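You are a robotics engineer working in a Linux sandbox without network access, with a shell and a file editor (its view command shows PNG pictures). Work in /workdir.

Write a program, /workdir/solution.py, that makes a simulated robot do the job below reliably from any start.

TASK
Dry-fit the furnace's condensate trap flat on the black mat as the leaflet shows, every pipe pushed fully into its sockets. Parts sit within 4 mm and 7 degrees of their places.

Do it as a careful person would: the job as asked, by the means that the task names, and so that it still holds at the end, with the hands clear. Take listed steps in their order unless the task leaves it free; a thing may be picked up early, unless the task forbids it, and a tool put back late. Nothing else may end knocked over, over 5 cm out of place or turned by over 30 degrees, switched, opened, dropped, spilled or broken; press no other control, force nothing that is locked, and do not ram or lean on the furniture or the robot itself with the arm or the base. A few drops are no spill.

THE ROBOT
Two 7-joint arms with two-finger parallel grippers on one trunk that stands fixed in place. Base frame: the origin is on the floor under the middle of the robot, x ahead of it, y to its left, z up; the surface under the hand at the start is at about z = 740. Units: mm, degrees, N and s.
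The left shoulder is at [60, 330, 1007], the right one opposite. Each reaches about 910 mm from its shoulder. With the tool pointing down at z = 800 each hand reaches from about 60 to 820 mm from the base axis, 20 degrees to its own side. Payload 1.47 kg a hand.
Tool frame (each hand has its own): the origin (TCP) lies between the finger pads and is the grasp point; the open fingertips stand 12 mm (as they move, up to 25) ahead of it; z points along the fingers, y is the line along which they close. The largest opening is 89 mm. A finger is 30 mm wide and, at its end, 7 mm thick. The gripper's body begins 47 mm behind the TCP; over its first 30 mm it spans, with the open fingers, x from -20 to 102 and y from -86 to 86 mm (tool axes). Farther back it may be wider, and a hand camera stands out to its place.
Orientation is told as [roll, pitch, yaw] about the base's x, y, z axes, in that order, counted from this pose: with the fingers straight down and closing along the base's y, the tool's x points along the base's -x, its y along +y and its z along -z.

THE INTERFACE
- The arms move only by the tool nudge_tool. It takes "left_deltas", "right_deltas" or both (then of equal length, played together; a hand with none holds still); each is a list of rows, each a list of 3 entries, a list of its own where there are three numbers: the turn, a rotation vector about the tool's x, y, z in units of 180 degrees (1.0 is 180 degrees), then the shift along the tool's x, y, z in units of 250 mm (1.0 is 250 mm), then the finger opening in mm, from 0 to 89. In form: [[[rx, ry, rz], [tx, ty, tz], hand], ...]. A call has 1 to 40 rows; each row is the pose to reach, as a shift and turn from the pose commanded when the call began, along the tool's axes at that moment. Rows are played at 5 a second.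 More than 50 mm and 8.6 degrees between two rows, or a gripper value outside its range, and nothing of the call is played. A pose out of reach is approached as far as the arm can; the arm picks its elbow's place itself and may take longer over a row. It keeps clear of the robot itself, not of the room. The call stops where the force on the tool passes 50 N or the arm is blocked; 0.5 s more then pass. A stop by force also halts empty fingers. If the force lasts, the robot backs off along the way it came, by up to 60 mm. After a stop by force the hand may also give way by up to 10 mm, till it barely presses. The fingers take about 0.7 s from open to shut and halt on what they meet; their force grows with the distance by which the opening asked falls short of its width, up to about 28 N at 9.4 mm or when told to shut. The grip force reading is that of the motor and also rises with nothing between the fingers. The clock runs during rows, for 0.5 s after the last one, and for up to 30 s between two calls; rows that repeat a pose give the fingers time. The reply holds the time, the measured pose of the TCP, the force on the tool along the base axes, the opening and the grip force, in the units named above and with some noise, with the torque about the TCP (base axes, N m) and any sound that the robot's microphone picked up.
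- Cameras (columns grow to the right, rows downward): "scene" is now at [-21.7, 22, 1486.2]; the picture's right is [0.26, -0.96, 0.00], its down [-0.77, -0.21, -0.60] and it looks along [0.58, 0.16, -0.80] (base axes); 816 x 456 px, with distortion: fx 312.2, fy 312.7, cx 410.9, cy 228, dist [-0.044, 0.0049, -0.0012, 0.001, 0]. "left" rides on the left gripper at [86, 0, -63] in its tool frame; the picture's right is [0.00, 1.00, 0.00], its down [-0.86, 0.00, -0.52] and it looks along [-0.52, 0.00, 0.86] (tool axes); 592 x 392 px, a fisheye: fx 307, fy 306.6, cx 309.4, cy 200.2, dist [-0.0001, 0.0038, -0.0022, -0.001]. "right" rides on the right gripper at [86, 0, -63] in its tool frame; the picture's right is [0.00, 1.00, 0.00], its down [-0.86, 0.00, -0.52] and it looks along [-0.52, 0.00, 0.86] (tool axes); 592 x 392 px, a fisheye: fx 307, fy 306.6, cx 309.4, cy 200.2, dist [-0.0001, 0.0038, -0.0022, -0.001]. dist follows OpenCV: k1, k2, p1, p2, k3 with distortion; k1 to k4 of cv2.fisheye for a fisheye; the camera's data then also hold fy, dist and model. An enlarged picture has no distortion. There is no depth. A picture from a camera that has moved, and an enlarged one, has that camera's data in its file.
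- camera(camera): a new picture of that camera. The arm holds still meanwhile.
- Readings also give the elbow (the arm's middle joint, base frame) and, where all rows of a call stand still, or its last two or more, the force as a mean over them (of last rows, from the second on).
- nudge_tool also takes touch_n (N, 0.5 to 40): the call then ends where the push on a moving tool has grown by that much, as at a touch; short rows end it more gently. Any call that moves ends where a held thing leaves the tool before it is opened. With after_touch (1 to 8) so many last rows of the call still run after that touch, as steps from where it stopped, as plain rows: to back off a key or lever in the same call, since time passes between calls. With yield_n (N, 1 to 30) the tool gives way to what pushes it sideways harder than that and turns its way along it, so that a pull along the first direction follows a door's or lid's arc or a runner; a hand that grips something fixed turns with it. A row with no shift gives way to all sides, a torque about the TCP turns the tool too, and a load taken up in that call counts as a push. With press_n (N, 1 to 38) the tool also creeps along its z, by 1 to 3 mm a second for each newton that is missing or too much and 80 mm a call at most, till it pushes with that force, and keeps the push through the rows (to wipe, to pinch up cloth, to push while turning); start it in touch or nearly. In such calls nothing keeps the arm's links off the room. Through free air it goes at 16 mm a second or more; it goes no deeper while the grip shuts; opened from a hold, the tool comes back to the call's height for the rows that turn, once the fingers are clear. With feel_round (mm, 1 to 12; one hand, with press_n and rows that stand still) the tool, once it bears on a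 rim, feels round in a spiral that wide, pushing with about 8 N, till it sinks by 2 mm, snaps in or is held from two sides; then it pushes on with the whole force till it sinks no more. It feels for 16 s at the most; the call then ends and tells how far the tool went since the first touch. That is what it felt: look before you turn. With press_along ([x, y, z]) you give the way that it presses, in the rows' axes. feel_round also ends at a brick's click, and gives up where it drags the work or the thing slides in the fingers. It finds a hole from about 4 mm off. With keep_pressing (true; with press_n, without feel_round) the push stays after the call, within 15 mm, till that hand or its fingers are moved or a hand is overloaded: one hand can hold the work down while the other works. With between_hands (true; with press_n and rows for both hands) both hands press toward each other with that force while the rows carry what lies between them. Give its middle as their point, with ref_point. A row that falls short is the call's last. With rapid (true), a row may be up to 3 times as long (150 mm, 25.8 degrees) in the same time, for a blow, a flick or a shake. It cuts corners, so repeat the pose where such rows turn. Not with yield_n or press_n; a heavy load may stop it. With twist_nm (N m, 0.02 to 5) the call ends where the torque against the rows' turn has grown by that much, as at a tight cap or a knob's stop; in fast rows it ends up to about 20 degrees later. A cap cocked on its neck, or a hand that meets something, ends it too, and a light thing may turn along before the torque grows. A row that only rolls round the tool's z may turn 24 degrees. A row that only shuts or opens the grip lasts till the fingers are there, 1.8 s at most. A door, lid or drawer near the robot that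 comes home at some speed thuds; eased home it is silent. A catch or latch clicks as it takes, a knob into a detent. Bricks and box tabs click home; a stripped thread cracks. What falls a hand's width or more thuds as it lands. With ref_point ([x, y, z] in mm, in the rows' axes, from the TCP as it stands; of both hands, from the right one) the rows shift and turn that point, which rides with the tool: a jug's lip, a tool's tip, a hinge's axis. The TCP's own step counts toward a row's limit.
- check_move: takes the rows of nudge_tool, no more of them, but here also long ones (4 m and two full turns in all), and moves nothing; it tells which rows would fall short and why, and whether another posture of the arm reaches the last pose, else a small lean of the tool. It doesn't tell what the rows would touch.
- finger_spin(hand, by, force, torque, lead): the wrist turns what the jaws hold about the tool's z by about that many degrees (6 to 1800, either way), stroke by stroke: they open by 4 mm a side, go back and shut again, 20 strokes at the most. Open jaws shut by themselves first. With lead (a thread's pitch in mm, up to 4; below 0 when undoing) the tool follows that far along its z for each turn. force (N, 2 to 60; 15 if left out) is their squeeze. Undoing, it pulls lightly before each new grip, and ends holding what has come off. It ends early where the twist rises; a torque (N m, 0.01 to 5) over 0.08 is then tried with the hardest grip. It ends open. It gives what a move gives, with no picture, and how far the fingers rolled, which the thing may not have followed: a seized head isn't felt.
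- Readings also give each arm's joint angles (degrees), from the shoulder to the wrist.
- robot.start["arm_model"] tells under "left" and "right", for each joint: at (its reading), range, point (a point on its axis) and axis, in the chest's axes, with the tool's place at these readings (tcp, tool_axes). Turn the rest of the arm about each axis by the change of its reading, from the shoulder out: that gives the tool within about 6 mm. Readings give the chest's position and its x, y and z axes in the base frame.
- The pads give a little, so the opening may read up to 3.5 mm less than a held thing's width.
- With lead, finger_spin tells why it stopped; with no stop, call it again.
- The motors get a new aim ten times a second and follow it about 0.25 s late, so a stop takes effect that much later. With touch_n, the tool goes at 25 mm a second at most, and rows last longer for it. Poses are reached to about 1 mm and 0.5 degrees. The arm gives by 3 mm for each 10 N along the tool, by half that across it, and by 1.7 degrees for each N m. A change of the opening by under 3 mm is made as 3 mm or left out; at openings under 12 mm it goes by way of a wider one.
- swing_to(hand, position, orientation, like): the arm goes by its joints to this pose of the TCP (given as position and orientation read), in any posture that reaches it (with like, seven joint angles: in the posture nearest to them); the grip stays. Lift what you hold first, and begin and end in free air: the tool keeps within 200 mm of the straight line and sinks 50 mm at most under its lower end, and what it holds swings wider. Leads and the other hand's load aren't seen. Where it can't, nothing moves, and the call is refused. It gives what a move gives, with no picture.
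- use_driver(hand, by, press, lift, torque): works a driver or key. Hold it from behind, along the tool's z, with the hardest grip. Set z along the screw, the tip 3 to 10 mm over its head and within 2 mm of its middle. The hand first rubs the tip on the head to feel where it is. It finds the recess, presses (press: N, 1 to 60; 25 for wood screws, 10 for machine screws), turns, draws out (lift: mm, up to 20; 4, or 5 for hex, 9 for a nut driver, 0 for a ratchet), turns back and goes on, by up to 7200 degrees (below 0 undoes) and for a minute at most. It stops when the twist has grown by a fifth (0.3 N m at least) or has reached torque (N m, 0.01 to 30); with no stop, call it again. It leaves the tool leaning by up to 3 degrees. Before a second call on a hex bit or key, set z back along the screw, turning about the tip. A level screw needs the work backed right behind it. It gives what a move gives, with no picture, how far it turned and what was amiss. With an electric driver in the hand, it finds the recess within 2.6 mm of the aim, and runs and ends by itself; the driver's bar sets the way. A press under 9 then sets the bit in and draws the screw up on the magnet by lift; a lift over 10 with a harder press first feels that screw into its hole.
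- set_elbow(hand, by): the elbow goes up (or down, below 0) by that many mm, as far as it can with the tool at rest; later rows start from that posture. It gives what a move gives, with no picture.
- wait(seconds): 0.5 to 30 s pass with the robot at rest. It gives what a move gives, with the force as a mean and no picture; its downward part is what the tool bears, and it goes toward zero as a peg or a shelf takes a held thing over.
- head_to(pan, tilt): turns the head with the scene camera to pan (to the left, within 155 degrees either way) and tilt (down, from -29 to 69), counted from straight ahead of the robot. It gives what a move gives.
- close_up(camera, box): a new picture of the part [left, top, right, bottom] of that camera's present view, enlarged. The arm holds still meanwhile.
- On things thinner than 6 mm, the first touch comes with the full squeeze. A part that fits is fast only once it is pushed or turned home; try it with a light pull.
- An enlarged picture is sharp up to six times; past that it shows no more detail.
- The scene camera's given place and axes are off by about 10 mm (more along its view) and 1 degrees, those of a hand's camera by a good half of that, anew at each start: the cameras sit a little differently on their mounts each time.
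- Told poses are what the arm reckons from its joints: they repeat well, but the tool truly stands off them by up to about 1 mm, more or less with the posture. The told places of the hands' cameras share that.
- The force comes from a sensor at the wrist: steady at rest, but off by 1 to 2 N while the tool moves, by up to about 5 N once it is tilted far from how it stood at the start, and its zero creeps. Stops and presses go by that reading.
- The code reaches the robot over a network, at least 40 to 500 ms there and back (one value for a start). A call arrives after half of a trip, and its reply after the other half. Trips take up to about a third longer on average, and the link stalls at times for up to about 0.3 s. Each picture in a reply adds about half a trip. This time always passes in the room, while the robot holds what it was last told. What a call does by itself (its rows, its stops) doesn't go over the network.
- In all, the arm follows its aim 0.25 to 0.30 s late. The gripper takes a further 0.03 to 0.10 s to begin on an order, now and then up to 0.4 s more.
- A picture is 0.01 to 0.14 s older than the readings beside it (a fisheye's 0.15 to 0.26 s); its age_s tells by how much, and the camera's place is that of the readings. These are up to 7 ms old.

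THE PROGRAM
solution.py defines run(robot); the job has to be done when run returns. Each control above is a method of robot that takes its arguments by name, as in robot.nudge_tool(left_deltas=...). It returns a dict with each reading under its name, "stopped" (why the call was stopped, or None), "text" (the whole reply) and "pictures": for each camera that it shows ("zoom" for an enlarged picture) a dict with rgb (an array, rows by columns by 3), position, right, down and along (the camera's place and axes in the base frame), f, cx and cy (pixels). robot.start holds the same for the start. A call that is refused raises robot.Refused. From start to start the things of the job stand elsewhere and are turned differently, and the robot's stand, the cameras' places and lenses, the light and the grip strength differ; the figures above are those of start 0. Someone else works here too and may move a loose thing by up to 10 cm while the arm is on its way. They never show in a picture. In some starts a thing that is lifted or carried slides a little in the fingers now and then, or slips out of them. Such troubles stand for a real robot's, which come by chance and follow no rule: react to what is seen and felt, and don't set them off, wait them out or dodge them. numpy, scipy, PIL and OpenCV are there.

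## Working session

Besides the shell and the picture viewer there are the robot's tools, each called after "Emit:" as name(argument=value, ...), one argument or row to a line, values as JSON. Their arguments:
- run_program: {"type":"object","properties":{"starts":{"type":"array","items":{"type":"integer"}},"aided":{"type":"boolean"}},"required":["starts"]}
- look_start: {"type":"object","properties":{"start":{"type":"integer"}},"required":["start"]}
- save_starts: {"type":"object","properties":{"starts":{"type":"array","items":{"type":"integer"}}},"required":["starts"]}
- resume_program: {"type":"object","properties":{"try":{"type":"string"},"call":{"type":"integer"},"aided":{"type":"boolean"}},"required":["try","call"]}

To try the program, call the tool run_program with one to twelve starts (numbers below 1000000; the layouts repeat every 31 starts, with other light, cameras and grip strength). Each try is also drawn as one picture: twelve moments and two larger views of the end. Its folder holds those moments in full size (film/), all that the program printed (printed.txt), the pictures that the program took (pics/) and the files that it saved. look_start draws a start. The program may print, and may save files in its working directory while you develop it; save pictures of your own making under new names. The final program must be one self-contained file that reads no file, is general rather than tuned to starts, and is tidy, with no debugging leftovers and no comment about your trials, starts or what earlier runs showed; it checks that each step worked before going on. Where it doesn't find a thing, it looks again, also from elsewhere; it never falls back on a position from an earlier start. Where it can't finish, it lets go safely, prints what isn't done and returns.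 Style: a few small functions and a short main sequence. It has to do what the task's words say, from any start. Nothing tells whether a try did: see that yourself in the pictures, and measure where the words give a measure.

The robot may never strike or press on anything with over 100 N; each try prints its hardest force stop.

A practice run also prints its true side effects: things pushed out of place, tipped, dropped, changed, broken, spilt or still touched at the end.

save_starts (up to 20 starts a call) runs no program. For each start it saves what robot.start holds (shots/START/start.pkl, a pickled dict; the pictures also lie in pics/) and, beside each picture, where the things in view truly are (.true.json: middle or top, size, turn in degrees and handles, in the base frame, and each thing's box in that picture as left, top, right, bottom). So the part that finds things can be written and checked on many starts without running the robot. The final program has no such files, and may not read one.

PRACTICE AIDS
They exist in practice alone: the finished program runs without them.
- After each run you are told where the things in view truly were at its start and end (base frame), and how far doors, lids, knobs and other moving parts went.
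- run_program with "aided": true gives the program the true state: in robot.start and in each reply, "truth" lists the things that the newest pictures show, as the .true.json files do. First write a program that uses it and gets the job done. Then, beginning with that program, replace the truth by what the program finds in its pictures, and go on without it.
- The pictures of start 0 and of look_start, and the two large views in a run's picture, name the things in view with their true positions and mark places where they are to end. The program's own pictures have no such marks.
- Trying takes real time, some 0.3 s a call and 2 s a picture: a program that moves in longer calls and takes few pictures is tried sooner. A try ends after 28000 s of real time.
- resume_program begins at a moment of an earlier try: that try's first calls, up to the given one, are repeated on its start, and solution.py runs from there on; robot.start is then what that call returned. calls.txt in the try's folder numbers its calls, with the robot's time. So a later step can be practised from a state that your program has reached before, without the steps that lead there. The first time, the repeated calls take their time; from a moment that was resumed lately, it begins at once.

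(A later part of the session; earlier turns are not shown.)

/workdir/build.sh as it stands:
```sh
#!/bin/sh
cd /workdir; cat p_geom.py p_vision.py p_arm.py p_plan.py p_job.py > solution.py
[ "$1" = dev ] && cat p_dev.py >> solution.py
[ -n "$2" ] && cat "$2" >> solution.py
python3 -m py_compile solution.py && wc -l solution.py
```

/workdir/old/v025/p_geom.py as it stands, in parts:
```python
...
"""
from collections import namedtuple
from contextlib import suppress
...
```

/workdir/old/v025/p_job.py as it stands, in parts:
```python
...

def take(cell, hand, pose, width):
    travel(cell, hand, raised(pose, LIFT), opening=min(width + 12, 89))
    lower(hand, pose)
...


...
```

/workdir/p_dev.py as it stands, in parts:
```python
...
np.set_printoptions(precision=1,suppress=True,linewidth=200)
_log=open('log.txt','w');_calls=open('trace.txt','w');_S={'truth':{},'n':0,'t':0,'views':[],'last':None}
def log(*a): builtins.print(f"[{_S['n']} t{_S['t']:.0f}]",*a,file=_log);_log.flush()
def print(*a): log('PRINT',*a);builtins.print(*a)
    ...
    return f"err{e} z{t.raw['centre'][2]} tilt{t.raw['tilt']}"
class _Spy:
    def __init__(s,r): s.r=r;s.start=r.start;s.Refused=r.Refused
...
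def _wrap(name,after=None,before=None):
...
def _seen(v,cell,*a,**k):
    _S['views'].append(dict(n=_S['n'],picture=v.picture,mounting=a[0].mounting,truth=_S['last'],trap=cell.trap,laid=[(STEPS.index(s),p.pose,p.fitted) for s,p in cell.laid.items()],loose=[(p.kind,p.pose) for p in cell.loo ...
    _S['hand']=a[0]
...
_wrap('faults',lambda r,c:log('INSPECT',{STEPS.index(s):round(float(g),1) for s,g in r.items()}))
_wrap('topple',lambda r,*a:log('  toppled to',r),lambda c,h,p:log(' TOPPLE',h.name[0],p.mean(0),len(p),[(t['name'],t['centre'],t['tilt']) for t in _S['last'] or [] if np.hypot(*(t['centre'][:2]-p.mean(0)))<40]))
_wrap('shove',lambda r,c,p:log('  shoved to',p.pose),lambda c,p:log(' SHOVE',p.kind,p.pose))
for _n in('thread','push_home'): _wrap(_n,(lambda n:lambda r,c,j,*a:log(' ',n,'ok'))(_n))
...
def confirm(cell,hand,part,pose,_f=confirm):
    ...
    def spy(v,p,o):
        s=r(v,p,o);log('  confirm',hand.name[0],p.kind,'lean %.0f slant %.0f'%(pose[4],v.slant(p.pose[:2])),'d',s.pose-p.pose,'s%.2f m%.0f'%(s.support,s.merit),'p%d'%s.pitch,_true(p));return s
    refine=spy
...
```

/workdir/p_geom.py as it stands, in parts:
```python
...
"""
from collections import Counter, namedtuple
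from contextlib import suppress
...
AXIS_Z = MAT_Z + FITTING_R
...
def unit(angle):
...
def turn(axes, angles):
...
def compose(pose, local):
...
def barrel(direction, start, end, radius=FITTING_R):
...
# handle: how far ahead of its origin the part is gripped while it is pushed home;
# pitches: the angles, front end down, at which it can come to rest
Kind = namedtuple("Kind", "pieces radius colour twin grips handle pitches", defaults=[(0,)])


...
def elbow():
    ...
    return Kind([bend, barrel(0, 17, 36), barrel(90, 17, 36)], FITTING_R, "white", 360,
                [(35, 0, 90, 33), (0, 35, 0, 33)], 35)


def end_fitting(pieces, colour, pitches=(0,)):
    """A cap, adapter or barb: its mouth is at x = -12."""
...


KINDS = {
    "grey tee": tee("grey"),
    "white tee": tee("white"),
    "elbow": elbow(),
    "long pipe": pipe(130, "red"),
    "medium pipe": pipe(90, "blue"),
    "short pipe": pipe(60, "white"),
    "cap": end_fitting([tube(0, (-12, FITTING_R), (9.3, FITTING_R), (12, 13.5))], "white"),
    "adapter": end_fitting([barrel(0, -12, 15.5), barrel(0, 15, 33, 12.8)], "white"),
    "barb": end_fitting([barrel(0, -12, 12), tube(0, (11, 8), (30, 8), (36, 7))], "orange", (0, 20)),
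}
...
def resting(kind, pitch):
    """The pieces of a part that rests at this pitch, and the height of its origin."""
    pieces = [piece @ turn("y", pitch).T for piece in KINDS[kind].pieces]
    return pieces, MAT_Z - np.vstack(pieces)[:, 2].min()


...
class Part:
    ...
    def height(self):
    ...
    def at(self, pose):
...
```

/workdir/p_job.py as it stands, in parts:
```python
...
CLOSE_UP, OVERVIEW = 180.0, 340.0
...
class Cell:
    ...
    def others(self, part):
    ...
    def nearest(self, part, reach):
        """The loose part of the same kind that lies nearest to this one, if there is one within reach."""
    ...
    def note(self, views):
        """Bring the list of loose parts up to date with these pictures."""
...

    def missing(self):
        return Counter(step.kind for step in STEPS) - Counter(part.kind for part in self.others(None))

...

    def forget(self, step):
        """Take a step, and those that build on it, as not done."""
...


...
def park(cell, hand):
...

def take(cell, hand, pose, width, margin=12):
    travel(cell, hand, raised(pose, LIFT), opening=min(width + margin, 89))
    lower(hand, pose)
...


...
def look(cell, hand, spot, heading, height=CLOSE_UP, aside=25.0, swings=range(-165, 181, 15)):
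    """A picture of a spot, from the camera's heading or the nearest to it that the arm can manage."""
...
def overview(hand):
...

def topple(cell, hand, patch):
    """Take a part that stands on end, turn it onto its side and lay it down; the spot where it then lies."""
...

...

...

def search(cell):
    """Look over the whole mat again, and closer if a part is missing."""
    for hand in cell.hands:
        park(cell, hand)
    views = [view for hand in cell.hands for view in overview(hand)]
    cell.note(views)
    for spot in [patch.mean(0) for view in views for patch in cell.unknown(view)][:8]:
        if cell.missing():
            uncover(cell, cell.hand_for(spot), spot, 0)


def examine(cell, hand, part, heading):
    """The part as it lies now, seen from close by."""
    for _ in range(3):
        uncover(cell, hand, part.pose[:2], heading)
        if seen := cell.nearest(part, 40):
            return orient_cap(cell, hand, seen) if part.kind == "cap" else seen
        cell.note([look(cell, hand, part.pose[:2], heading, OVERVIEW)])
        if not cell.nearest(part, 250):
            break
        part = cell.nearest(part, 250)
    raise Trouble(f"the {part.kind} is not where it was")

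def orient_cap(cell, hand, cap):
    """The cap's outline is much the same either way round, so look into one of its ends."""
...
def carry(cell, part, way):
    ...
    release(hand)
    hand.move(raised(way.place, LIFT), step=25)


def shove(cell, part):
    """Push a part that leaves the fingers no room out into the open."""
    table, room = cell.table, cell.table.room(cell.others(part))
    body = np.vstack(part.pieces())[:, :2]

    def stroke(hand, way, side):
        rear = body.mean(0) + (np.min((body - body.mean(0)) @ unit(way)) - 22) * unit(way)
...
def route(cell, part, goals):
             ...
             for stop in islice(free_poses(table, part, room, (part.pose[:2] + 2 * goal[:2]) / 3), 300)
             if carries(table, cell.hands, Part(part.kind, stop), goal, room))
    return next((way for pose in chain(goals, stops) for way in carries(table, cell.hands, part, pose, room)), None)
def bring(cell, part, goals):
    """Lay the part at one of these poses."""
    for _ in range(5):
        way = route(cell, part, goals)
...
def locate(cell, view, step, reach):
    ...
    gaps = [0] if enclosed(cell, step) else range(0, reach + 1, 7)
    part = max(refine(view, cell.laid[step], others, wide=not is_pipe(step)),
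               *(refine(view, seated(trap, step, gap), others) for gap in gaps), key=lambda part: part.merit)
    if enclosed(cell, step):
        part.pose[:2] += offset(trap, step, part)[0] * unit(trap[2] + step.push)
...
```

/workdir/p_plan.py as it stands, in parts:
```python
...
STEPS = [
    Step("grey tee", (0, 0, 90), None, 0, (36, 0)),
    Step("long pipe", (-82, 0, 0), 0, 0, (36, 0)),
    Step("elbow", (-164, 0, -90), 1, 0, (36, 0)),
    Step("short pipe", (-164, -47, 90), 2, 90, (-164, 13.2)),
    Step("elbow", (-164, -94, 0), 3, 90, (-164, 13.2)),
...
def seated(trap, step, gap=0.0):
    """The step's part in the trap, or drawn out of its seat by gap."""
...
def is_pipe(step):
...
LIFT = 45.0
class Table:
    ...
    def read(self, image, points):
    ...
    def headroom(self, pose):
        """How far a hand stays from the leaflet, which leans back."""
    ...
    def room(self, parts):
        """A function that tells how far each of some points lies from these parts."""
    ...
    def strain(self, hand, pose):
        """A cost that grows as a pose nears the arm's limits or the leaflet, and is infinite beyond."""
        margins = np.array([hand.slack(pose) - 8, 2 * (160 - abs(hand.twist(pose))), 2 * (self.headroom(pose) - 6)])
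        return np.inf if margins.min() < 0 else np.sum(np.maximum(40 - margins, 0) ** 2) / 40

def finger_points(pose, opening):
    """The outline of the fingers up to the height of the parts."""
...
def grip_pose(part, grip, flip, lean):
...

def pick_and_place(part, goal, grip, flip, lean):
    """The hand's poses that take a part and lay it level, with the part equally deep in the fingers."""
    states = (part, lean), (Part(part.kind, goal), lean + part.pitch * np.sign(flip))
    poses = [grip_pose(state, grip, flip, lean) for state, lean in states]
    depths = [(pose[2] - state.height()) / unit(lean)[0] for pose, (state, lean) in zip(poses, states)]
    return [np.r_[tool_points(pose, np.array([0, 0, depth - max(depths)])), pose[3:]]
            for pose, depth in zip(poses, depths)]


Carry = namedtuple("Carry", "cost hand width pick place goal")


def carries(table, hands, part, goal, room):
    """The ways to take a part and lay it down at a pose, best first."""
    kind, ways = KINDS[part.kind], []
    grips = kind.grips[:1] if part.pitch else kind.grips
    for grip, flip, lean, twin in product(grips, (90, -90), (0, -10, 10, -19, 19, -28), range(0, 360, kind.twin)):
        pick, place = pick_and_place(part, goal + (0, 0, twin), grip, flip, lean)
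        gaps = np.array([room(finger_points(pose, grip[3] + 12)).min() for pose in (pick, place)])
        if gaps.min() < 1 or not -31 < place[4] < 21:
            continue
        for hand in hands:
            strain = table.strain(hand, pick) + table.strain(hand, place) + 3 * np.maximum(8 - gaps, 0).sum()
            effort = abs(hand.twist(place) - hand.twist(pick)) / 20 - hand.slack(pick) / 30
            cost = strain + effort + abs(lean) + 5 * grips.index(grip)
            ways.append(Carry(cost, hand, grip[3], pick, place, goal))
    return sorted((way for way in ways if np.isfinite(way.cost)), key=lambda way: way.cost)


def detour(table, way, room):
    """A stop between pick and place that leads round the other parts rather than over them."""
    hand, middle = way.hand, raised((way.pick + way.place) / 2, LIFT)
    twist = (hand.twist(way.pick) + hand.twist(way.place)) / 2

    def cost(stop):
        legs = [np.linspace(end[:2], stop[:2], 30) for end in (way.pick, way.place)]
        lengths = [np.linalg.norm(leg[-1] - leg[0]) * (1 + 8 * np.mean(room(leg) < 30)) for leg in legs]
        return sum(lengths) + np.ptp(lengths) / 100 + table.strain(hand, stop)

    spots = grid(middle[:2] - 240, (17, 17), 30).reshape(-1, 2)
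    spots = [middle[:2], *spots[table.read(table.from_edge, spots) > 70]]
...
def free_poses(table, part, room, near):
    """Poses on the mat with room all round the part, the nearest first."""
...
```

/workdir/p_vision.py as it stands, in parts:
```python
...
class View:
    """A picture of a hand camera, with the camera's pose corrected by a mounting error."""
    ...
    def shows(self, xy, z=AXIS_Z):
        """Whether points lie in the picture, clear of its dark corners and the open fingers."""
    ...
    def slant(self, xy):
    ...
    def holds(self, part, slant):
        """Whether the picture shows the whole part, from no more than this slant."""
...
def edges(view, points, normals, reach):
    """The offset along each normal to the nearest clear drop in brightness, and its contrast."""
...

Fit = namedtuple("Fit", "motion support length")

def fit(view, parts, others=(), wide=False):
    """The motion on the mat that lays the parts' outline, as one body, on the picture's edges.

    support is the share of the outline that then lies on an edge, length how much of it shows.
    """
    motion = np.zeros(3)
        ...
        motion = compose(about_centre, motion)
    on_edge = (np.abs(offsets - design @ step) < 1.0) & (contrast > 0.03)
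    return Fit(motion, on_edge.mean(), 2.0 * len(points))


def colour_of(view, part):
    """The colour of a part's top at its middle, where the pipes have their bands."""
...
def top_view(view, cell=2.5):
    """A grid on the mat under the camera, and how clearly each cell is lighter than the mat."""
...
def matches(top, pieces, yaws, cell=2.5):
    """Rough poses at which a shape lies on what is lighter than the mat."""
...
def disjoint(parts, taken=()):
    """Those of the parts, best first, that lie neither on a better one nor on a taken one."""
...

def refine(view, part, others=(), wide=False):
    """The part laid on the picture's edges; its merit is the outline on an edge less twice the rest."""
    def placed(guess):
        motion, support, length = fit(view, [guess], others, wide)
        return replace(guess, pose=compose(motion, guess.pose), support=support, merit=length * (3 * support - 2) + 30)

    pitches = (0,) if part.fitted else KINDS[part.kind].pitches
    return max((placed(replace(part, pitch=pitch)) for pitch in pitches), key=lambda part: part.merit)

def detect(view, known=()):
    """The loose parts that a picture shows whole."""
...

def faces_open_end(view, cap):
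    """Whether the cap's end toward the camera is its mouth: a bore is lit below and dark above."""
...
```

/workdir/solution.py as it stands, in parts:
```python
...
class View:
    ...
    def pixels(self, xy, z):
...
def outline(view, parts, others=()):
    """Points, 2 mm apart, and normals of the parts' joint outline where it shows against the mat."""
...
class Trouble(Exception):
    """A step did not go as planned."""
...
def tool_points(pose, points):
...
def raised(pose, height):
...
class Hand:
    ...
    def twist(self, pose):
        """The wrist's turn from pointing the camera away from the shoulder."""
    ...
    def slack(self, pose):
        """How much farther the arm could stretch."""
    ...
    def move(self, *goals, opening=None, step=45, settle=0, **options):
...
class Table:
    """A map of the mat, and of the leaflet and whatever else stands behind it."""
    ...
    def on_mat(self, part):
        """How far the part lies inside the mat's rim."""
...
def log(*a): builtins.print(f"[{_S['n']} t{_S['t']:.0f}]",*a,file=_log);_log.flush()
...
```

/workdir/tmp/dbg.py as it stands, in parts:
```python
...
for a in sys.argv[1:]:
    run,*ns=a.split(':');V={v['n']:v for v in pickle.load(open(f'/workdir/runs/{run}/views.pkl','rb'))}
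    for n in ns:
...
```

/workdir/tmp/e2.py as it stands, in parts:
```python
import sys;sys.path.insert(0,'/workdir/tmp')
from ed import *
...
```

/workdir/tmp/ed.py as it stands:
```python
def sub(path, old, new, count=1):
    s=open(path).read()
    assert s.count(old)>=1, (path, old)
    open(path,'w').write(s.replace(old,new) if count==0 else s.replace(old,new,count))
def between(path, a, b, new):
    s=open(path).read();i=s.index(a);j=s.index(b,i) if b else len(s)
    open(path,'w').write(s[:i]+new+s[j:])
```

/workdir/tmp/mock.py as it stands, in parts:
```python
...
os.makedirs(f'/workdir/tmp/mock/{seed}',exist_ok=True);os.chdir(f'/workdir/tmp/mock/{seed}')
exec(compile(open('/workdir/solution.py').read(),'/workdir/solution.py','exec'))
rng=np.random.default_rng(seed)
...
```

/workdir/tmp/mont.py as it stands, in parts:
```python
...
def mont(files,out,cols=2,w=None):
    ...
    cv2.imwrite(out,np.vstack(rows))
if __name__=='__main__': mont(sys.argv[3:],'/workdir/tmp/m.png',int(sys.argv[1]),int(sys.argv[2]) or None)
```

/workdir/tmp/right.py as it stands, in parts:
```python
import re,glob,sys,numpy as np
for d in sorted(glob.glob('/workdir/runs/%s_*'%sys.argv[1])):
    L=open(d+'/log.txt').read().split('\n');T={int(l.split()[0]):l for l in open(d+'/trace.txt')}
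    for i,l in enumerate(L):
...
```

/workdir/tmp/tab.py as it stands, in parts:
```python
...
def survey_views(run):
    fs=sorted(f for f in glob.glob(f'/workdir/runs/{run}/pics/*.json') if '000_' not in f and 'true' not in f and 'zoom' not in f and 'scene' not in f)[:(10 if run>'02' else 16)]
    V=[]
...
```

```bash
cd /workdir && mkdir -p old/v026 && cp p_*.py old/v026/ && cat > tmp/e3.py <<'E'
import sys;sys.path.insert(0,'/workdir/tmp')
from ed import *
sub('p_geom.py','from collections import Counter, namedtuple','from collections import namedtuple')
sub('p_geom.py','''# pitches: the angles, front end down, at which it can come to rest
Kind = namedtuple("Kind", "pieces radius colour twin grips handle pitches", defaults=[(0,)])
''','''# pitches: the angles, front end down, at which it can come to rest, about an axis in the direction hinge
Kind = namedtuple("Kind", "pieces radius colour twin grips handle pitches hinge", defaults=[(0,), 90])
''')
sub('p_geom.py','[(35, 0, 90, 33), (0, 35, 0, 33)], 35)','[(35, 0, 90, 33), (0, 35, 0, 33)], 35, (0, -61), 135)')
sub('p_geom.py','def end_fitting(pieces, colour, pitches=(0,)):','def end_fitting(pieces, colour, pitches):')
sub('p_geom.py','(12, 13.5))], "white"),','(12, 13.5))], "white", (0, 90)),')
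sub('p_geom.py','barrel(0, 15, 33, 12.8)], "white"),','barrel(0, 15, 33, 12.8)], "white", (0, 90, -90)),')
sub('p_geom.py','"orange", (0, 20)),','"orange", (0, 20, -90)),')
sub('p_geom.py','''    pieces = [piece @ turn("y", pitch).T for piece in KINDS[kind].pieces]
''','''    tipping = Rotation.from_rotvec(np.r_[pitch * unit(KINDS[kind].hinge), 0], degrees=True)
    pieces = [tipping.apply(piece) for piece in KINDS[kind].pieces]
''')
between('p_vision.py','def detect(','def faces_open_end','''def recognised(view, part):
    """Whether a picture bears a part out. A white one that does not lie flat shows its bore, which is grey."""
    if part.support < (0.8 if part.pitch else 0.62) or not view.holds(part, 37):
        return False
    seen, colour = colour_of(view, part), KINDS[part.kind].colour
    return seen == colour or bool(part.pitch) and (seen, colour) == ("grey", "white")


def detect(view, known=()):
    """The loose parts that a picture shows whole."""
    top, found = top_view(view), []
    for name, kind in KINDS.items():
        for pitch in kind.pitches:
            upright = abs(pitch) == 90
            spins = {"cap": (0, 45, 90, 135), "adapter": (0, 180)}.get(name, (0,))[:1 if upright else None]
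            for pose in matches(top, resting(name, pitch)[0], np.arange(0, 1 if upright else kind.twin, 15)):
                if view.slant(pose[:2]) < 39 and disjoint([Part(name, pose)], known):
                    found += [refine(view, Part(name, pose + (0, 0, spin), pitch=pitch), known) for spin in spins]
    return disjoint([part for part in found if recognised(view, part)])


''')
between('p_vision.py','def refine(','def recognised(','''def refine(view, part, others=(), wide=False):
    """The part laid on the picture's edges; its merit is the outline on an edge less twice the rest."""
    motion, support, length = fit(view, [part], others, wide)
    return replace(part, pose=compose(motion, part.pose), support=support, merit=length * (3 * support - 2) + 30)


''')
between('p_plan.py','def pick_and_place(','def detour(','''def pick_and_place(part, goal, grip, flip, lean):
    """The hand's poses that take a part and lay it down as level as the hand can lean; and the pitch left."""
    last = np.clip(lean + part.pitch * np.sign(flip), -50, 20)
    laid = Part(part.kind, goal, pitch=int(part.pitch - (last - lean) * np.sign(flip)))
    states = (part, lean), (laid, last)
    poses = [grip_pose(state, grip, flip, lean) for state, lean in states]
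    depths = [(pose[2] - state.height()) / unit(lean)[0] for pose, (state, lean) in zip(poses, states)]
    return *(np.r_[tool_points(pose, np.array([0, 0, depth - max(depths)])), pose[3:]]
             for pose, depth in zip(poses, depths)), laid.pitch


Carry = namedtuple("Carry", "cost hand width pick place goal")


def carries(table, hands, part, goal, room):
    """The ways to take a part and lay it down at a pose, best first."""
    kind, ways = KINDS[part.kind], []
    across = np.ptp(np.vstack(kind.pieces)[:, :2] @ unit(kind.hinge))
    grips = [(0, 0, kind.hinge, across)] if part.pitch else kind.grips
    for grip, flip, lean, twin in product(grips, (90, -90), (0, -10, 10, -20, 20, -28), range(0, 360, kind.twin)):
        pick, place, pitch = pick_and_place(part, goal + (0, 0, twin), grip, flip, lean)
        gaps = np.array([room(finger_points(pose, grip[3] + 12)).min() for pose in (pick, place)])
        if gaps.min() < 1 or abs(pitch) > max(abs(part.pitch) - 70, 0):
            continue
        for hand in hands:
            strain = table.strain(hand, pick) + table.strain(hand, place) + 3 * np.maximum(8 - gaps, 0).sum()
            effort = abs(hand.twist(place) - hand.twist(pick)) / 20 - hand.slack(pick) / 30
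            cost = strain + effort + abs(place[4]) + 5 * grips.index(grip)
            ways.append(Carry(cost, hand, grip[3], pick, place, goal))
    return sorted((way for way in ways if np.isfinite(way.cost)), key=lambda way: way.cost)


def righting(table, hands, part, room):
    """The best way to tip a part level and lay it down close by. One that stands on end has no direction."""
    spins = [(0, 0, spin) for spin in (range(0, 360, 45) if abs(part.pitch) == 90 else (0,))]
    goals = islice(free_poses(table, Part(part.kind, part.pose), room, part.pose[:2]), 40)
    ways = [way for goal in goals for spin in spins
            for way in carries(table, hands, part.at(part.pose + spin), goal + spin, room)]
    return min(ways, key=lambda way: way.cost, default=None)


''')
sub('p_plan.py','''        margins = np.array([hand.slack(pose) - 8, 2 * (160 - abs(hand.twist(pose))), 2 * (self.headroom(pose) - 6)])
''','''        twist = hand.twist(pose)
        margins = np.array([hand.slack(pose) - 8, 2 * (160 - abs(twist)), 2 * (40 - pose[4] * unit(twist)[0]),
                            2 * (self.headroom(pose) - 6)])
''')
between('p_job.py','    def missing(self','    def forget(','')
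between('p_job.py','def topple(','def orient_cap','''def search(cell):
    """Look over the whole mat again."""
    for hand in cell.hands:
        park(cell, hand)
    cell.note([view for hand in cell.hands for view in overview(hand)])


def examine(cell, hand, part, heading):
    """The part as it lies now, seen from close by."""
    for _ in range(3):
        cell.note([look(cell, hand, part.pose[:2], heading)])
        if seen := cell.nearest(part, 40):
            return orient_cap(cell, hand, seen) if seen.kind == "cap" and not seen.pitch else seen
        cell.note([look(cell, hand, part.pose[:2], heading, OVERVIEW)])
        if not cell.nearest(part, 250):
            break
        part = cell.nearest(part, 250)
    raise Trouble(f"the {part.kind} is not where it was")


''')
sub('p_job.py','''    table, room = cell.table, cell.table.room(cell.others(part))
    stops = (stop''','''    table, room = cell.table, cell.table.room(cell.others(part))
    if part.pitch:
        return righting(table, cell.hands, part, room)
    stops = (stop''')
sub('p_job.py','carries(table, cell.hands, Part(part.kind, stop), goal, room))','carries(table, cell.hands, part.at(stop), goal, room))')
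sub('p_job.py','''    """Lay the part at one of these poses."""
    for _ in range(5):''','''    """Lay the part at one of these poses."""
    for _ in range(10):''')
sub('p_job.py','''    hand.move(raised(way.place, LIFT), step=25)


def shove''','''    hand.move(raised(way.place, LIFT), step=25)
    if way.place[4] < -30:
        park(cell, hand)


def shove''')
sub('p_job.py','def take(cell, hand, pose, width, margin=12):','def take(cell, hand, pose, width):')
sub('p_job.py','min(width + margin, 89)','min(width + 12, 89)')
sub('p_job.py','''    part = max(refine(view, cell.laid[step], others, wide=not is_pipe(step)),
               *(refine(view, seated(trap, step, gap), others) for gap in gaps), key=lambda part: part.merit)
''','''    pitches = KINDS[step.kind].pitches[:1 if cell.laid[step].fitted else None]
    part = max(*(refine(view, replace(cell.laid[step], pitch=pitch), others, not is_pipe(step)) for pitch in pitches),
               *(refine(view, seated(trap, step, gap), others) for gap in gaps), key=lambda part: part.merit)
''')
between('p_dev.py',"_wrap('topple'","_wrap('shove'",'')
E
python tmp/e3.py && ./build.sh dev && cat > tmp/det.py <<'E'
"""det.py GLOB [every]: detection against truth on logged views"""
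import sys,glob,pickle,collections,time
exec(open('/workdir/solution.py').read().split("class _Spy")[0].replace("open('log.txt','w')","None").replace("open('trace.txt','w')","None"))
C=collections.Counter();t0=time.time();nv=0;every=int(sys.argv[2]) if len(sys.argv)>2 else 1
def state(t):
    k=t.kind;z=t.raw['centre'][2];ti=t.raw['tilt']
    if k in('cap','adapter','barb'): return 0 if abs(ti-90)<5 else 20 if 60<ti<80 else 90
    if k=='elbow': return 0 if min(ti,180-ti)<5 else 61 if abs(min(ti,180-ti)-61)<5 else 99
    return 0
for d in sorted(glob.glob('/workdir/runs/'+sys.argv[1])):
    V=[v for v in pickle.load(open(d+'/views.pkl','rb')) if v['truth']]
    for v in V[::every]:
        view=View(v['picture'],v['mounting']);T=[p for p in map(_tpart,v['truth']) if p];nv+=1
        laid=[Part(STEPS[i].kind,p,f) for i,p,f in v['laid']]
        if laid and len(sys.argv)<4: continue
        F=detect(view,laid);close='near' if view.eye[2]-AXIS_Z<200 else 'far'
        c=lambda p:np.array(p.raw['centre'][:2])
        for t in T:
            if view.slant(c(t))>25 or not view.shows(c(t)+np.array([(40,0),(-40,0),(0,40),(0,-40)])).all() or 'pipe' in t.kind: continue
            if any(np.linalg.norm(p.pose[:2]-c(t))<25 for p in laid): continue
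            f=min(F,key=lambda f:np.linalg.norm(f.pose[:2]-c(t)),default=None)
            got=(f.kind,abs(f.pitch)) if f and np.linalg.norm(f.pose[:2]-c(t))<25 else None
            ok=got==(t.kind,state(t));C[t.kind,state(t),close,'ok' if ok else got]+=1
            if not ok and state(t)!=99: builtins.print(d[-11:],v['n'],t.kind,t.raw['centre'],t.raw['tilt'],'slant %.0f'%view.slant(c(t)),close,got,f and '%.2f'%f.support)
        for f in F:
            if all(np.linalg.norm(f.pose[:2]-c(t))>30 or t.kind!=f.kind for t in T): C['ghost',f.kind,f.pitch,close]+=1
for k in sorted(C,key=str): builtins.print(k,C[k])
builtins.print((time.time()-t0)/nv,'s per view')
E
(OMP_NUM_THREADS=1 timeout 560 python tmp/det.py '026_start1[045]' 2 > tmp/det_a.txt 2>&1 & OMP_NUM_THREADS=1 timeout 560 python tmp/det.py '026_start[46]' 1 > tmp/det_b.txt 2>&1; wait); for f in tmp/det_a.txt tmp/det_b.txt; do grep -c "^[0_2]" $f; grep -v "^[0_2]" $f; done
```

```text
1524 solution.py
59
('adapter', 0, 'near', 'ok') 5
('adapter', 90, 'far', 'ok') 2
('adapter', 90, 'far', ('cap', 90)) 1
('adapter', 90, 'far', None) 1
('adapter', 90, 'near', 'ok') 1
('adapter', 90, 'near', None) 48
('barb', 0, 'far', 'ok') 2
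('barb', 0, 'near', 'ok') 9
('barb', 20, 'far', 'ok') 4
('barb', 20, 'far', ('barb', 0)) 1
('barb', 20, 'near', 'ok') 23
('cap', 0, 'far', 'ok') 9
('cap', 0, 'near', 'ok') 22
('cap', 90, 'far', ('adapter', 90)) 1
('cap', 90, 'near', ('adapter', 90)) 5
('elbow', 0, 'far', 'ok') 4
('elbow', 0, 'near', 'ok') 27
('elbow', 61, 'far', 'ok') 1
('elbow', 61, 'near', 'ok') 5
('elbow', 99, 'far', ('cap', 0)) 1
('elbow', 99, 'near', ('adapter', 0)) 1
('ghost', 'adapter', -90, 'near') 2
('ghost', 'adapter', 0, 'near') 3
('ghost', 'adapter', 90, 'far') 1
('ghost', 'adapter', 90, 'near') 3
('ghost', 'cap', 0, 'far') 5
('ghost', 'cap', 0, 'near') 45
('ghost', 'cap', 90, 'far') 1
('ghost', 'elbow', 0, 'near') 2
('ghost', 'short pipe', 0, 'far') 1
('ghost', 'short pipe', 0, 'near') 2
('ghost', 'white tee', 0, 'near') 1
('grey tee', 0, 'near', 'ok') 3
('white tee', 0, 'far', 'ok') 7
('white tee', 0, 'near', 'ok') 1
('white tee', 0, 'near', ('cap', 0)) 1
1
/026_start4 504 cap [477.0, 11.0, 752.0] 180 slant 8 far ('adapter', 90) 1.00
/026_start4 539 cap [477.0, 11.0, 752.0] 180 slant 11 near ('adapter', 90) 0.97
/026_start4 550 cap [451.0, 37.0, 752.0] 0 slant 14 near ('adapter', 90) 1.00
/026_start4 759 cap [523.0, 146.0, 752.0] 0 slant 4 far ('adapter', 90) 1.00
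/026_start4 786 cap [523.0, 146.0, 752.0] 0 slant 10 near ('adapter', 90) 1.00
/026_start6 51 cap [501.0, -127.0, 752.0] 0 slant 10 far ('adapter', 90) 1.00
/026_start6 77 cap [501.0, -127.0, 752.0] 0 slant 9 near ('adapter', 90) 1.00
/026_start6 240 cap [576.0, -148.0, 752.0] 0 slant 10 far ('adapter', 90) 1.00
/026_start6 265 cap [576.0, -148.0, 752.0] 0 slant 10 near ('adapter', 90) 1.00
/026_start6 529 white tee [454.0, 68.0, 757.0] 0 slant 24 far ('cap', 0) 0.69
/026_start6 664 cap [525.0, 0.0, 752.0] 0 slant 9 near ('adapter', 90) 1.00
/026_start6 845 cap [610.0, -390.0, 752.0] 0 slant 5 near ('adapter', 90) 0.95
('adapter', 0, 'far', 'ok') 4
('adapter', 0, 'near', 'ok') 12
('adapter', 90, 'far', 'ok') 7
('adapter', 90, 'near', 'ok') 52
('barb', 0, 'far', 'ok') 6
('barb', 0, 'near', 'ok') 22
('barb', 20, 'far', 'ok') 7
('barb', 20, 'near', 'ok') 25
('cap', 0, 'far', 'ok') 8
('cap', 0, 'near', 'ok') 28
('cap', 90, 'far', ('adapter', 90)) 4
('cap', 90, 'near', ('adapter', 90)) 7
('elbow', 0, 'far', 'ok') 9
('elbow', 0, 'near', 'ok') 18
('elbow', 61, 'far', 'ok') 3
('elbow', 61, 'near', 'ok') 12
('elbow', 99, 'far', None) 1
('elbow', 99, 'near', ('cap', 0)) 14
('elbow', 99, 'near', ('elbow', 0)) 3
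('elbow', 99, 'near', None) 3
('ghost', 'adapter', -90, 'near') 1
('ghost', 'adapter', 0, 'near') 2
('ghost', 'adapter', 90, 'far') 4
('ghost', 'adapter', 90, 'near') 6
('ghost', 'cap', 0, 'far') 5
('ghost', 'cap', 0, 'near') 55
('ghost', 'elbow', 0, 'far') 5
('ghost', 'elbow', 0, 'near') 7
('ghost', 'short pipe', 0, 'far') 3
('ghost', 'short pipe', 0, 'near') 7
('ghost', 'white tee', 0, 'near') 1
('white tee', 0, 'far', 'ok') 3
('white tee', 0, 'far', ('cap', 0)) 1
('white tee', 0, 'near', 'ok') 3
```

```bash
cd /workdir && grep "^[0_2]" tmp/det_a.txt | awk 'NR%6==1' | cut -c1-110; cat > tmp/ghost.py <<'E'
import sys,glob,pickle,collections,time
sys.path.insert(0,'/workdir/tmp')
from mont import mont
exec(open('/workdir/solution.py').read().split("class _Spy")[0].replace("open('log.txt','w')","None").replace("open('trace.txt','w')","None"))
ims=[];C=collections.Counter()
for d in sorted(glob.glob('/workdir/runs/'+sys.argv[1])):
    V=[v for v in pickle.load(open(d+'/views.pkl','rb')) if v['truth']]
    for v in V[::int(sys.argv[2])]:
        view=View(v['picture'],v['mounting']);T=[p for p in map(_tpart,v['truth']) if p]
        laid=[Part(STEPS[i].kind,p,f) for i,p,f in v['laid']]
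        c=lambda p:np.array(p.raw['centre'][:2])
        for f in detect(view,laid):
            if all(np.linalg.norm(f.pose[:2]-c(t))>30 or t.kind!=f.kind for t in T):
                t=min(T,key=lambda t:np.linalg.norm(f.pose[:2]-c(t)));key=(f.kind,f.pitch,t.kind,t.raw['tilt']);C[key]+=1
                if C[key]>2: continue
                im=np.ascontiguousarray(v['picture']['rgb'][:,:,::-1]);im=cv2.resize(im,None,fx=2,fy=2)
                P,_=outline(view,[f],laid);cc,rr=view.pixels(P,AXIS_Z)
                for a,b in zip(cc,rr): cv2.circle(im,(int(2*a+1),int(2*b+1)),1,(0,0,255),-1)
                im=cv2.getRectSubPix(im,(240,240),(2*cc.mean(),2*rr.mean()));cv2.putText(im,'%s %d s%.2f sl%.0f'%(f.kind,f.pitch,f.support,view.slant(f.pose[:2])),(2,14),0,.5,(0,255,0),1);ims.append(im)
builtins.print(C);mont(ims[:24],'/workdir/tmp/m.png',6)
E
OMP_NUM_THREADS=1 python tmp/ghost.py '026_start1[04]' 3
```

```text
026_start10 77 cap [549.0, -296.0, 752.0] 0 slant 8 near ('adapter', 90) 0.95
026_start10 512 adapter [719.0, -396.0, 762.0] 0 slant 13 near None None
026_start10 745 adapter [719.0, -396.0, 762.0] 0 slant 5 near None None
026_start10 916 adapter [719.0, -396.0, 762.0] 0 slant 5 near None None
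026_start14 276 adapter [520.0, -273.0, 762.0] 0 slant 8 near None 1.00
026_start14 544 adapter [520.0, -273.0, 762.0] 0 slant 8 near None 0.98
026_start14 751 adapter [520.0, -273.0, 762.0] 0 slant 8 near None None
026_start15 318 white tee [470.0, 5.0, 757.0] 0 slant 24 near ('cap', 0) 0.68
026_start15 453 adapter [592.0, -338.0, 762.0] 0 slant 7 near None 1.00
026_start15 688 adapter [592.0, -337.0, 762.0] 0 slant 8 near None 0.90
Counter({('cap', 0, 'elbow', 0): 6, ('cap', 0, 'white tee', 0): 4, ('cap', 0, 'medium pipe', 90): 3, ('cap', 0, 'short pipe', 90): 3, ('cap', 0, 'elbow', 149): 3, ('adapter', 90, 'cap', 0): 2, ('adapter', -90, 'cap', 180): 1, ('cap', 0, 'adapter', 90): 1, ('short pipe', 0, 'cap', 90): 1, ('elbow', 0, 'white tee', 0): 1, ('adapter', 0, 'elbow', 0): 1, ('adapter', 90, 'cap', 180): 1, ('cap', 0, 'elbow', 180): 1, ('adapter', 0, 'elbow', 149): 1})
```

View /workdir/tmp/m.png

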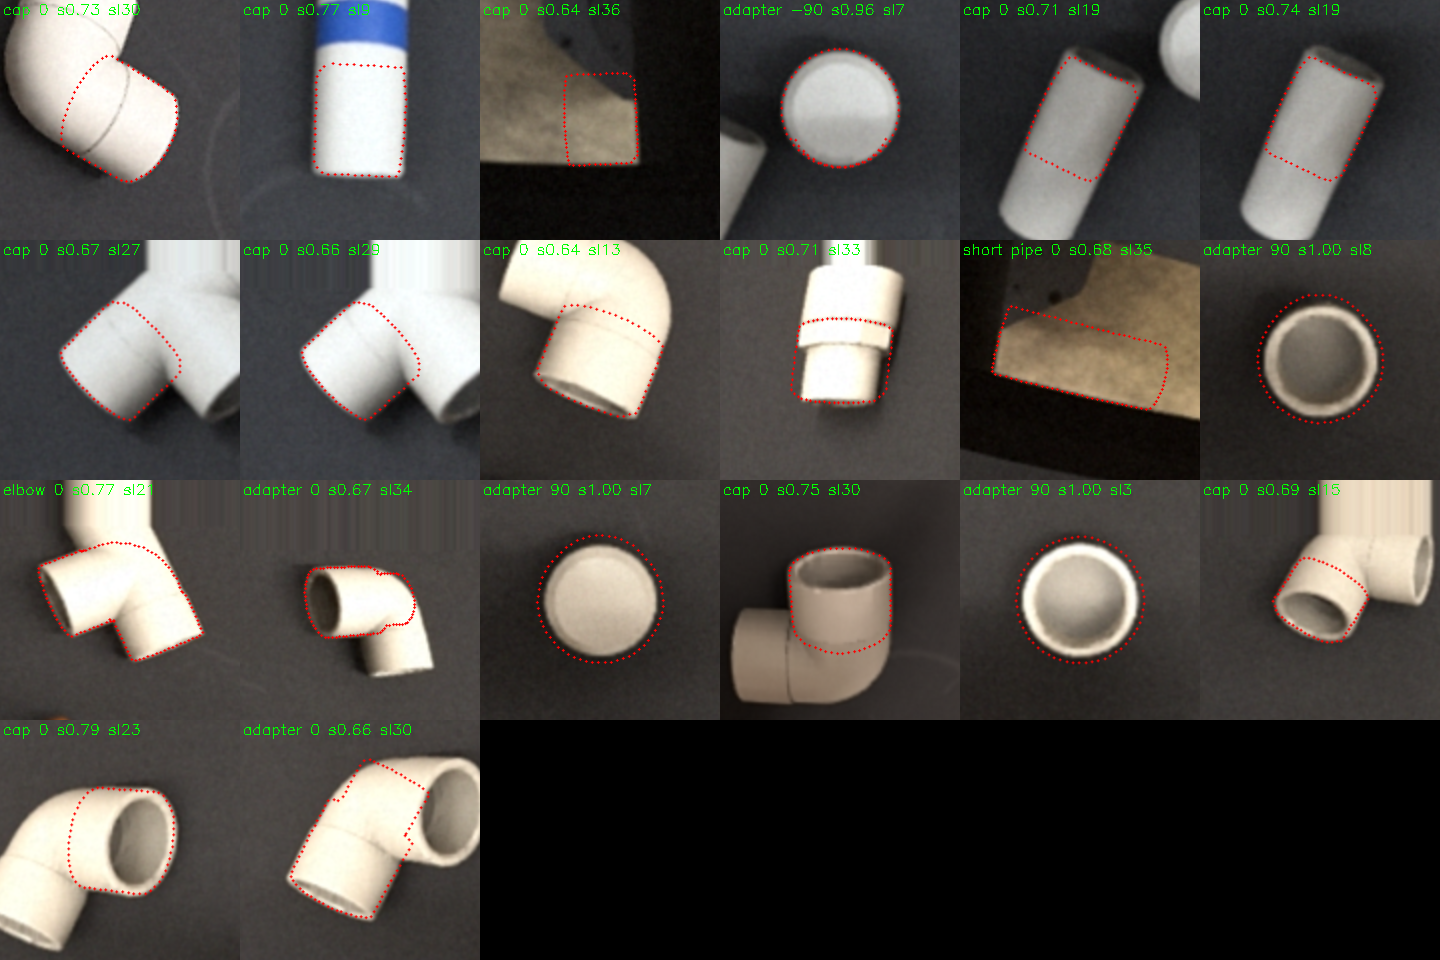

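```bash
cd /workdir && python - <<'E'
import sys;sys.path.insert(0,'/workdir/tmp')
from ed import *
sub('p_vision.py','Fit = namedtuple("Fit", "motion support length")','Fit = namedtuple("Fit", "motion support merit")')
sub('p_vision.py','''    support is the share of the outline that then lies on an edge, length how much of it shows.
''','''    support is the share of the outline that then lies on an edge; merit grows with the length of
    that share, and falls with the rest and with a misfit in size.
''')
sub('p_vision.py','''    on_edge = (np.abs(offsets - design @ step) < 1.0) & (contrast > 0.03)
    return Fit(motion, on_edge.mean(), 2.0 * len(points))
''','''    support = np.mean((np.abs(offsets - design @ step) < 1.0) & (contrast > 0.03))
    fit.swell = step[3]
    return Fit(motion, support, 2 * len(points) * (3 * support - 2 - abs(step[3]) / 3) + 30)
''')
between('p_vision.py','def refine(','def recognised(','''def refine(view, part, others=(), wide=False):
    """The part laid on the picture's edges."""
    motion, support, merit = fit(view, [part], others, wide)
    return replace(part, pose=compose(motion, part.pose), support=support, merit=merit)


''')
sub('p_vision.py','part.support < (0.8 if part.pitch else 0.62) or','part.support < 0.62 or')
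sub('p_geom.py','"white", (0, 90, -90)),','"white", (0, -90)),')
import pickle
for run,k,a,b in(('026_start15','barb',520,620),('026_start2','cap',0,75),('026_start10','cap',0,80)):
    last=None
    for v in pickle.load(open(f'runs/{run}/views.pkl','rb')):
        for t in v['truth'] or []:
            s=(t['centre'],t['tilt'],t['yaw'])
            if k in t['name'] and a<v['n']<b and s!=last: print(run,v['n'],s);last=s
E
./build.sh dev; cat > tmp/swell.py <<'E'
import sys,glob,pickle,collections
exec(open('/workdir/solution.py').read().split("class _Spy")[0].replace("open('log.txt','w')","None").replace("open('trace.txt','w')","None"))
for d in sorted(glob.glob('/workdir/runs/024_*')):
    V=[v for v in pickle.load(open(d+'/views.pkl','rb')) if v['truth']];S=collections.defaultdict(list)
    for v in V[::3]:
        view=View(v['picture'],v['mounting']);laid=[Part(STEPS[i].kind,p,f) for i,p,f in v['laid']]
        for k,p in v['loose']:
            q=Part(k,p)
            if view.holds(q,35):
                r=refine(view,q,laid)
                if r.support>0.85: S['near' if view.eye[2]-AXIS_Z<220 else 'far'].append(fit.swell)
    builtins.print(d[-7:],{k:np.round(np.percentile(s,(2,50,98)),2).tolist() for k,s in S.items()})
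E
OMP_NUM_THREADS=1 python tmp/swell.py
```

```text
026_start15 543 ([523.0, 3.0, 767.0], 122, 76.0)
026_start2 28 ([589.0, -308.0, 757.0], 91, -104.0)
026_start2 68 ([530.0, -319.0, 752.0], 0, 176.0)
026_start10 28 ([639.0, -296.0, 757.0], 91, -68.0)
026_start10 70 ([549.0, -296.0, 752.0], 0, -98.0)
1526 solution.py
_start0 {'near': [0.02, 0.25, 0.39], 'far': [-0.17, 0.05, 0.16]}
_start1 {'near': [-0.09, 0.1, 0.39]}
start11 {'near': [-0.07, 0.22, 0.41], 'far': [-0.03, 0.07, 0.21]}
start12 {'near': [-0.03, 0.26, 0.34]}
start13 {'near': [-0.07, 0.2, 0.34], 'far': [-0.14, -0.07, 0.14]}
start14 {'near': [-0.16, 0.2, 0.31], 'far': [-0.03, 0.06, 0.19]}
start15 {'near': [-0.15, 0.08, 0.28], 'far': [0.03, 0.09, 0.23]}
_start3 {'near': [0.04, 0.22, 0.35], 'far': [-0.04, -0.02, 0.01]}
_start5 {'near': [-0.08, 0.27, 0.41], 'far': [-0.01, 0.29, 0.38]}
_start7 {'near': [-0.08, 0.13, 0.32], 'far': [-0.12, 0.12, 0.29]}
_start8 {'near': [-0.05, 0.14, 0.33], 'far': [-0.15, 0.23, 0.37]}
_start9 {'near': [-0.07, 0.22, 0.37], 'far': [-0.04, 0.05, 0.1]}
```

```bash
cd /workdir && python - <<'E'
import sys;sys.path.insert(0,'/workdir/tmp')
from ed import *
sub('p_vision.py','''    fit.swell = step[3]
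''','')
sub('p_vision.py','abs(step[3]) / 3) + 30)','step[3] ** 2 / 2) + 30)')
E
./build.sh dev; cat > tmp/srch.py <<'E'
"""srch.py GLOB: redo the searches of a run offline; prints what differs from one of each part"""
import sys,glob,pickle,collections,json,re
from PIL import Image
exec(open('/workdir/solution.py').read().split("class _Spy")[0].replace("open('log.txt','w')","None").replace("open('trace.txt','w')","None"))
def load(f,m):
    p=json.load(open(f));p={k:np.array(v) if isinstance(v,list) else v for k,v in p.items()};p['rgb']=np.array(Image.open(f[:-5]+'.png').convert('RGB'));return View(p,m)
for d in sorted(glob.glob('/workdir/runs/'+sys.argv[1])):
    L=open(d+'/log.txt').read();M=[np.array(x.split(','),float) for x in re.findall(r'array\(\[([^\]]+)\]\)',L.split('\n')[0])]
    cams=[int(l.split()[0]) for l in open(d+'/trace.txt') if l.split()[1]=='camera']
    fs=sorted((f for f in glob.glob(d+'/pics/*.json') if not re.search('/000_|true|zoom|scene',f)),key=lambda f:int(f.split('/')[-1].split('_')[0]))
    assert len(fs)==len(cams),(len(fs),len(cams))
    V={v['n']:v for v in pickle.load(open(d+'/views.pkl','rb'))}
    mk=lambda i:load(fs[i],M['right' in fs[i].split('/')[-1]])
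    table=Table([mk(i) for i in range(10)])
    for n in [0]+[int(x) for x in re.findall(r'\[(\d+) t\d+\] SEARCH',L)][:int(sys.argv[2])]:
        i=next(i for i,c in enumerate(cams) if c>n);F=disjoint([p for k in range(i,i+10) for p in detect(mk(k)) if table.on_mat(p)>4])
        want=collections.Counter(s.kind for s in STEPS);have=collections.Counter(p.kind for p in F)
        odd={}
        for v in V.values():
            if n-25<v['n']<n+45:
                for t in v['truth'] or []:
                    if t['centre'][2] not in(757,753) and t['centre'][2]<800: odd[t['name'].split()[-1]]=(t['centre'][2],t['tilt'])
        builtins.print(d[-7:],n,'lack',list((want-have).elements()),'extra',list((have-want).elements()),[(p.kind,p.pitch,round(float(p.support),2)) for p in F if p.pitch or p.support<0.8],'truth',odd,flush=True)
E
(OMP_NUM_THREADS=1 timeout 570 python tmp/srch.py '026_start1[045]' 7 > tmp/det_a.txt 2>&1 & OMP_NUM_THREADS=1 timeout 570 python tmp/srch.py '026_start[46]' 10 > tmp/det_b.txt 2>&1; wait); cat tmp/det_a.txt tmp/det_b.txt | tr -d "'" | sed 's/\.0,/,/g' | cut -c1-190
```

```text
1525 solution.py
start10 0 lack [] extra [] [] truth {}
start10 46 lack [cap] extra [adapter] [(adapter, -90, 1.0), (grey tee, 0, 0.8)] truth {cap: (752, 0), tee: (752, 0), elbow: (752, 0)}
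start10 107 lack [] extra [] [(grey tee, 0, 0.77), (barb, -90, 0.72)] truth {barb: (756, 70)}
start10 175 lack [] extra [] [(grey tee, 0, 0.79)] truth {barb: (756, 70)}
start10 265 lack [] extra [] [(barb, 20, 0.98), (grey tee, 0, 0.72)] truth {barb: (756, 70), box: (785, 0), adapter: (762, 0)}
start10 300 lack [adapter] extra [cap] [(barb, 20, 0.98), (grey tee, 0, 0.78), (cap, 90, 0.63)] truth {barb: (756, 70), box: (785, 0), adapter: (762, 0), tee: (752, 0), elbow: (752, 0)}
start10 343 lack [adapter] extra [] [(barb, 20, 0.96), (grey tee, 0, 0.73)] truth {barb: (756, 70), adapter: (762, 0), tee: (752, 0), elbow: (752, 0), box: (785, 0)}
start10 391 lack [adapter] extra [cap] [(barb, 20, 0.99), (grey tee, 0, 0.76), (cap, 90, 0.73)] truth {barb: (756, 70), adapter: (762, 0), tee: (752, 0), elbow: (752, 0), box: (785, 0)}
start14 0 lack [] extra [] [] truth {}
start14 124 lack [] extra [] [] truth {cap: (752, 0)}
start14 160 lack [] extra [] [(cap, 90, 0.94)] truth {cap: (752, 0), tee: (752, 0), elbow: (752, 0)}
start14 207 lack [] extra [] [] truth {cap: (752, 0), tee: (752, 0), elbow: (752, 0), adapter: (762, 0)}
start14 242 lack [] extra [] [(adapter, -90, 0.96), (barb, 20, 0.84)] truth {adapter: (762, 0), tee: (752, 0), elbow: (752, 0)}
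start14 279 lack [] extra [] [(barb, 20, 0.84), (adapter, -90, 0.91)] truth {adapter: (762, 0), tee: (752, 0), elbow: (752, 0)}
start14 317 lack [] extra [] [(adapter, -90, 0.97)] truth {adapter: (762, 0), tee: (752, 0), elbow: (752, 0), barb: (756, 70)}
start14 358 lack [adapter] extra [cap] [(cap, 90, 1.0), (barb, 20, 0.78)] truth {adapter: (762, 0), tee: (752, 0), elbow: (752, 0), barb: (756, 70)}
start15 0 lack [] extra [] [] truth {}
start15 51 lack [cap] extra [adapter] [(adapter, -90, 0.95)] truth {cap: (752, 0)}
start15 155 lack [] extra [] [(barb, 20, 1.0)] truth {barb: (756, 70), elbow: (761, 61)}
start15 189 lack [] extra [] [(elbow, -61, 0.94), (barb, 20, 0.98)] truth {barb: (756, 70), elbow: (761, 61)}
start15 224 lack [] extra [] [(elbow, -61, 0.95), (barb, 20, 0.96)] truth {elbow: (761, 61), barb: (756, 70)}
start15 271 lack [] extra [] [(barb, 20, 0.98)] truth {elbow: (761, 61), barb: (756, 70)}
start15 343 lack [] extra [] [(barb, 20, 0.8)] truth {barb: (767, 122), adapter: (762, 0)}
start15 377 lack [] extra [] [(adapter, -90, 0.93), (barb, 20, 0.79)] truth {barb: (767, 122), adapter: (762, 0)}
_start4 0 lack [] extra [] [] truth {}
_start4 128 lack [] extra [] [] truth {}
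_start4 177 lack [] extra [] [(adapter, -90, 1.0)] truth {adapter: (762, 180)}
_start4 212 lack [] extra [] [(adapter, -90, 0.97)] truth {adapter: (762, 180), elbow: (761, 61)}
_start4 253 lack [] extra [] [(elbow, -61, 0.98), (adapter, -90, 0.95)] truth {adapter: (762, 180), elbow: (761, 61)}
_start4 290 lack [] extra [] [(elbow, -61, 0.99), (adapter, -90, 0.96)] truth {elbow: (761, 119), adapter: (762, 180)}
_start4 336 lack [] extra [] [(elbow, -61, 0.93), (adapter, -90, 0.9)] truth {elbow: (761, 119), adapter: (762, 180)}
_start4 367 lack [] extra [] [(elbow, -61, 0.93), (adapter, -90, 0.94)] truth {elbow: (761, 119), adapter: (762, 180)}
_start4 410 lack [] extra [] [(adapter, -90, 0.96)] truth {elbow: (761, 119), adapter: (762, 180)}
_start4 456 lack [] extra [] [(adapter, -90, 0.92)] truth {adapter: (762, 180)}
_start4 504 lack [] extra [] [(adapter, -90, 0.96), (cap, 90, 0.97)] truth {adapter: (762, 180), cap: (752, 180)}
_start6 0 lack [] extra [] [] truth {}
_start6 51 lack [] extra [] [(cap, 90, 0.94)] truth {cap: (752, 0)}
_start6 158 lack [elbow] extra [cap] [(cap, 90, 0.7)] truth {elbow: (762, 90), box: (785, 0)}
_start6 206 lack [] extra [] [] truth {elbow: (762, 90), box: (785, 0), cap: (752, 0)}
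_start6 240 lack [] extra [] [(cap, 90, 0.9)] truth {cap: (752, 0)}
_start6 326 lack [] extra [] [(adapter, -90, 0.93)] truth {adapter: (762, 180)}
_start6 359 lack [] extra [] [(barb, 20, 0.96), (adapter, -90, 0.97)] truth {adapter: (762, 180), box: (785, 0), elbow: (761, 119)}
_start6 401 lack [] extra [] [(elbow, -61, 0.99), (adapter, -90, 0.95)] truth {adapter: (762, 180), box: (785, 0), elbow: (761, 119)}
_start6 441 lack [] extra [] [(elbow, -61, 0.99), (adapter, -90, 0.96)] truth {elbow: (761, 119), adapter: (762, 180), box: (785, 0)}
_start6 481 lack [] extra [] [(elbow, -61, 0.98), (adapter, -90, 0.91)] truth {elbow: (761, 119), adapter: (762, 180)}
_start6 529 lack [] extra [] [(elbow, -61, 0.99), (barb, 20, 1.0), (adapter, -90, 0.95)] truth {elbow: (761, 119), adapter: (762, 180), barb: (756, 70)}
```

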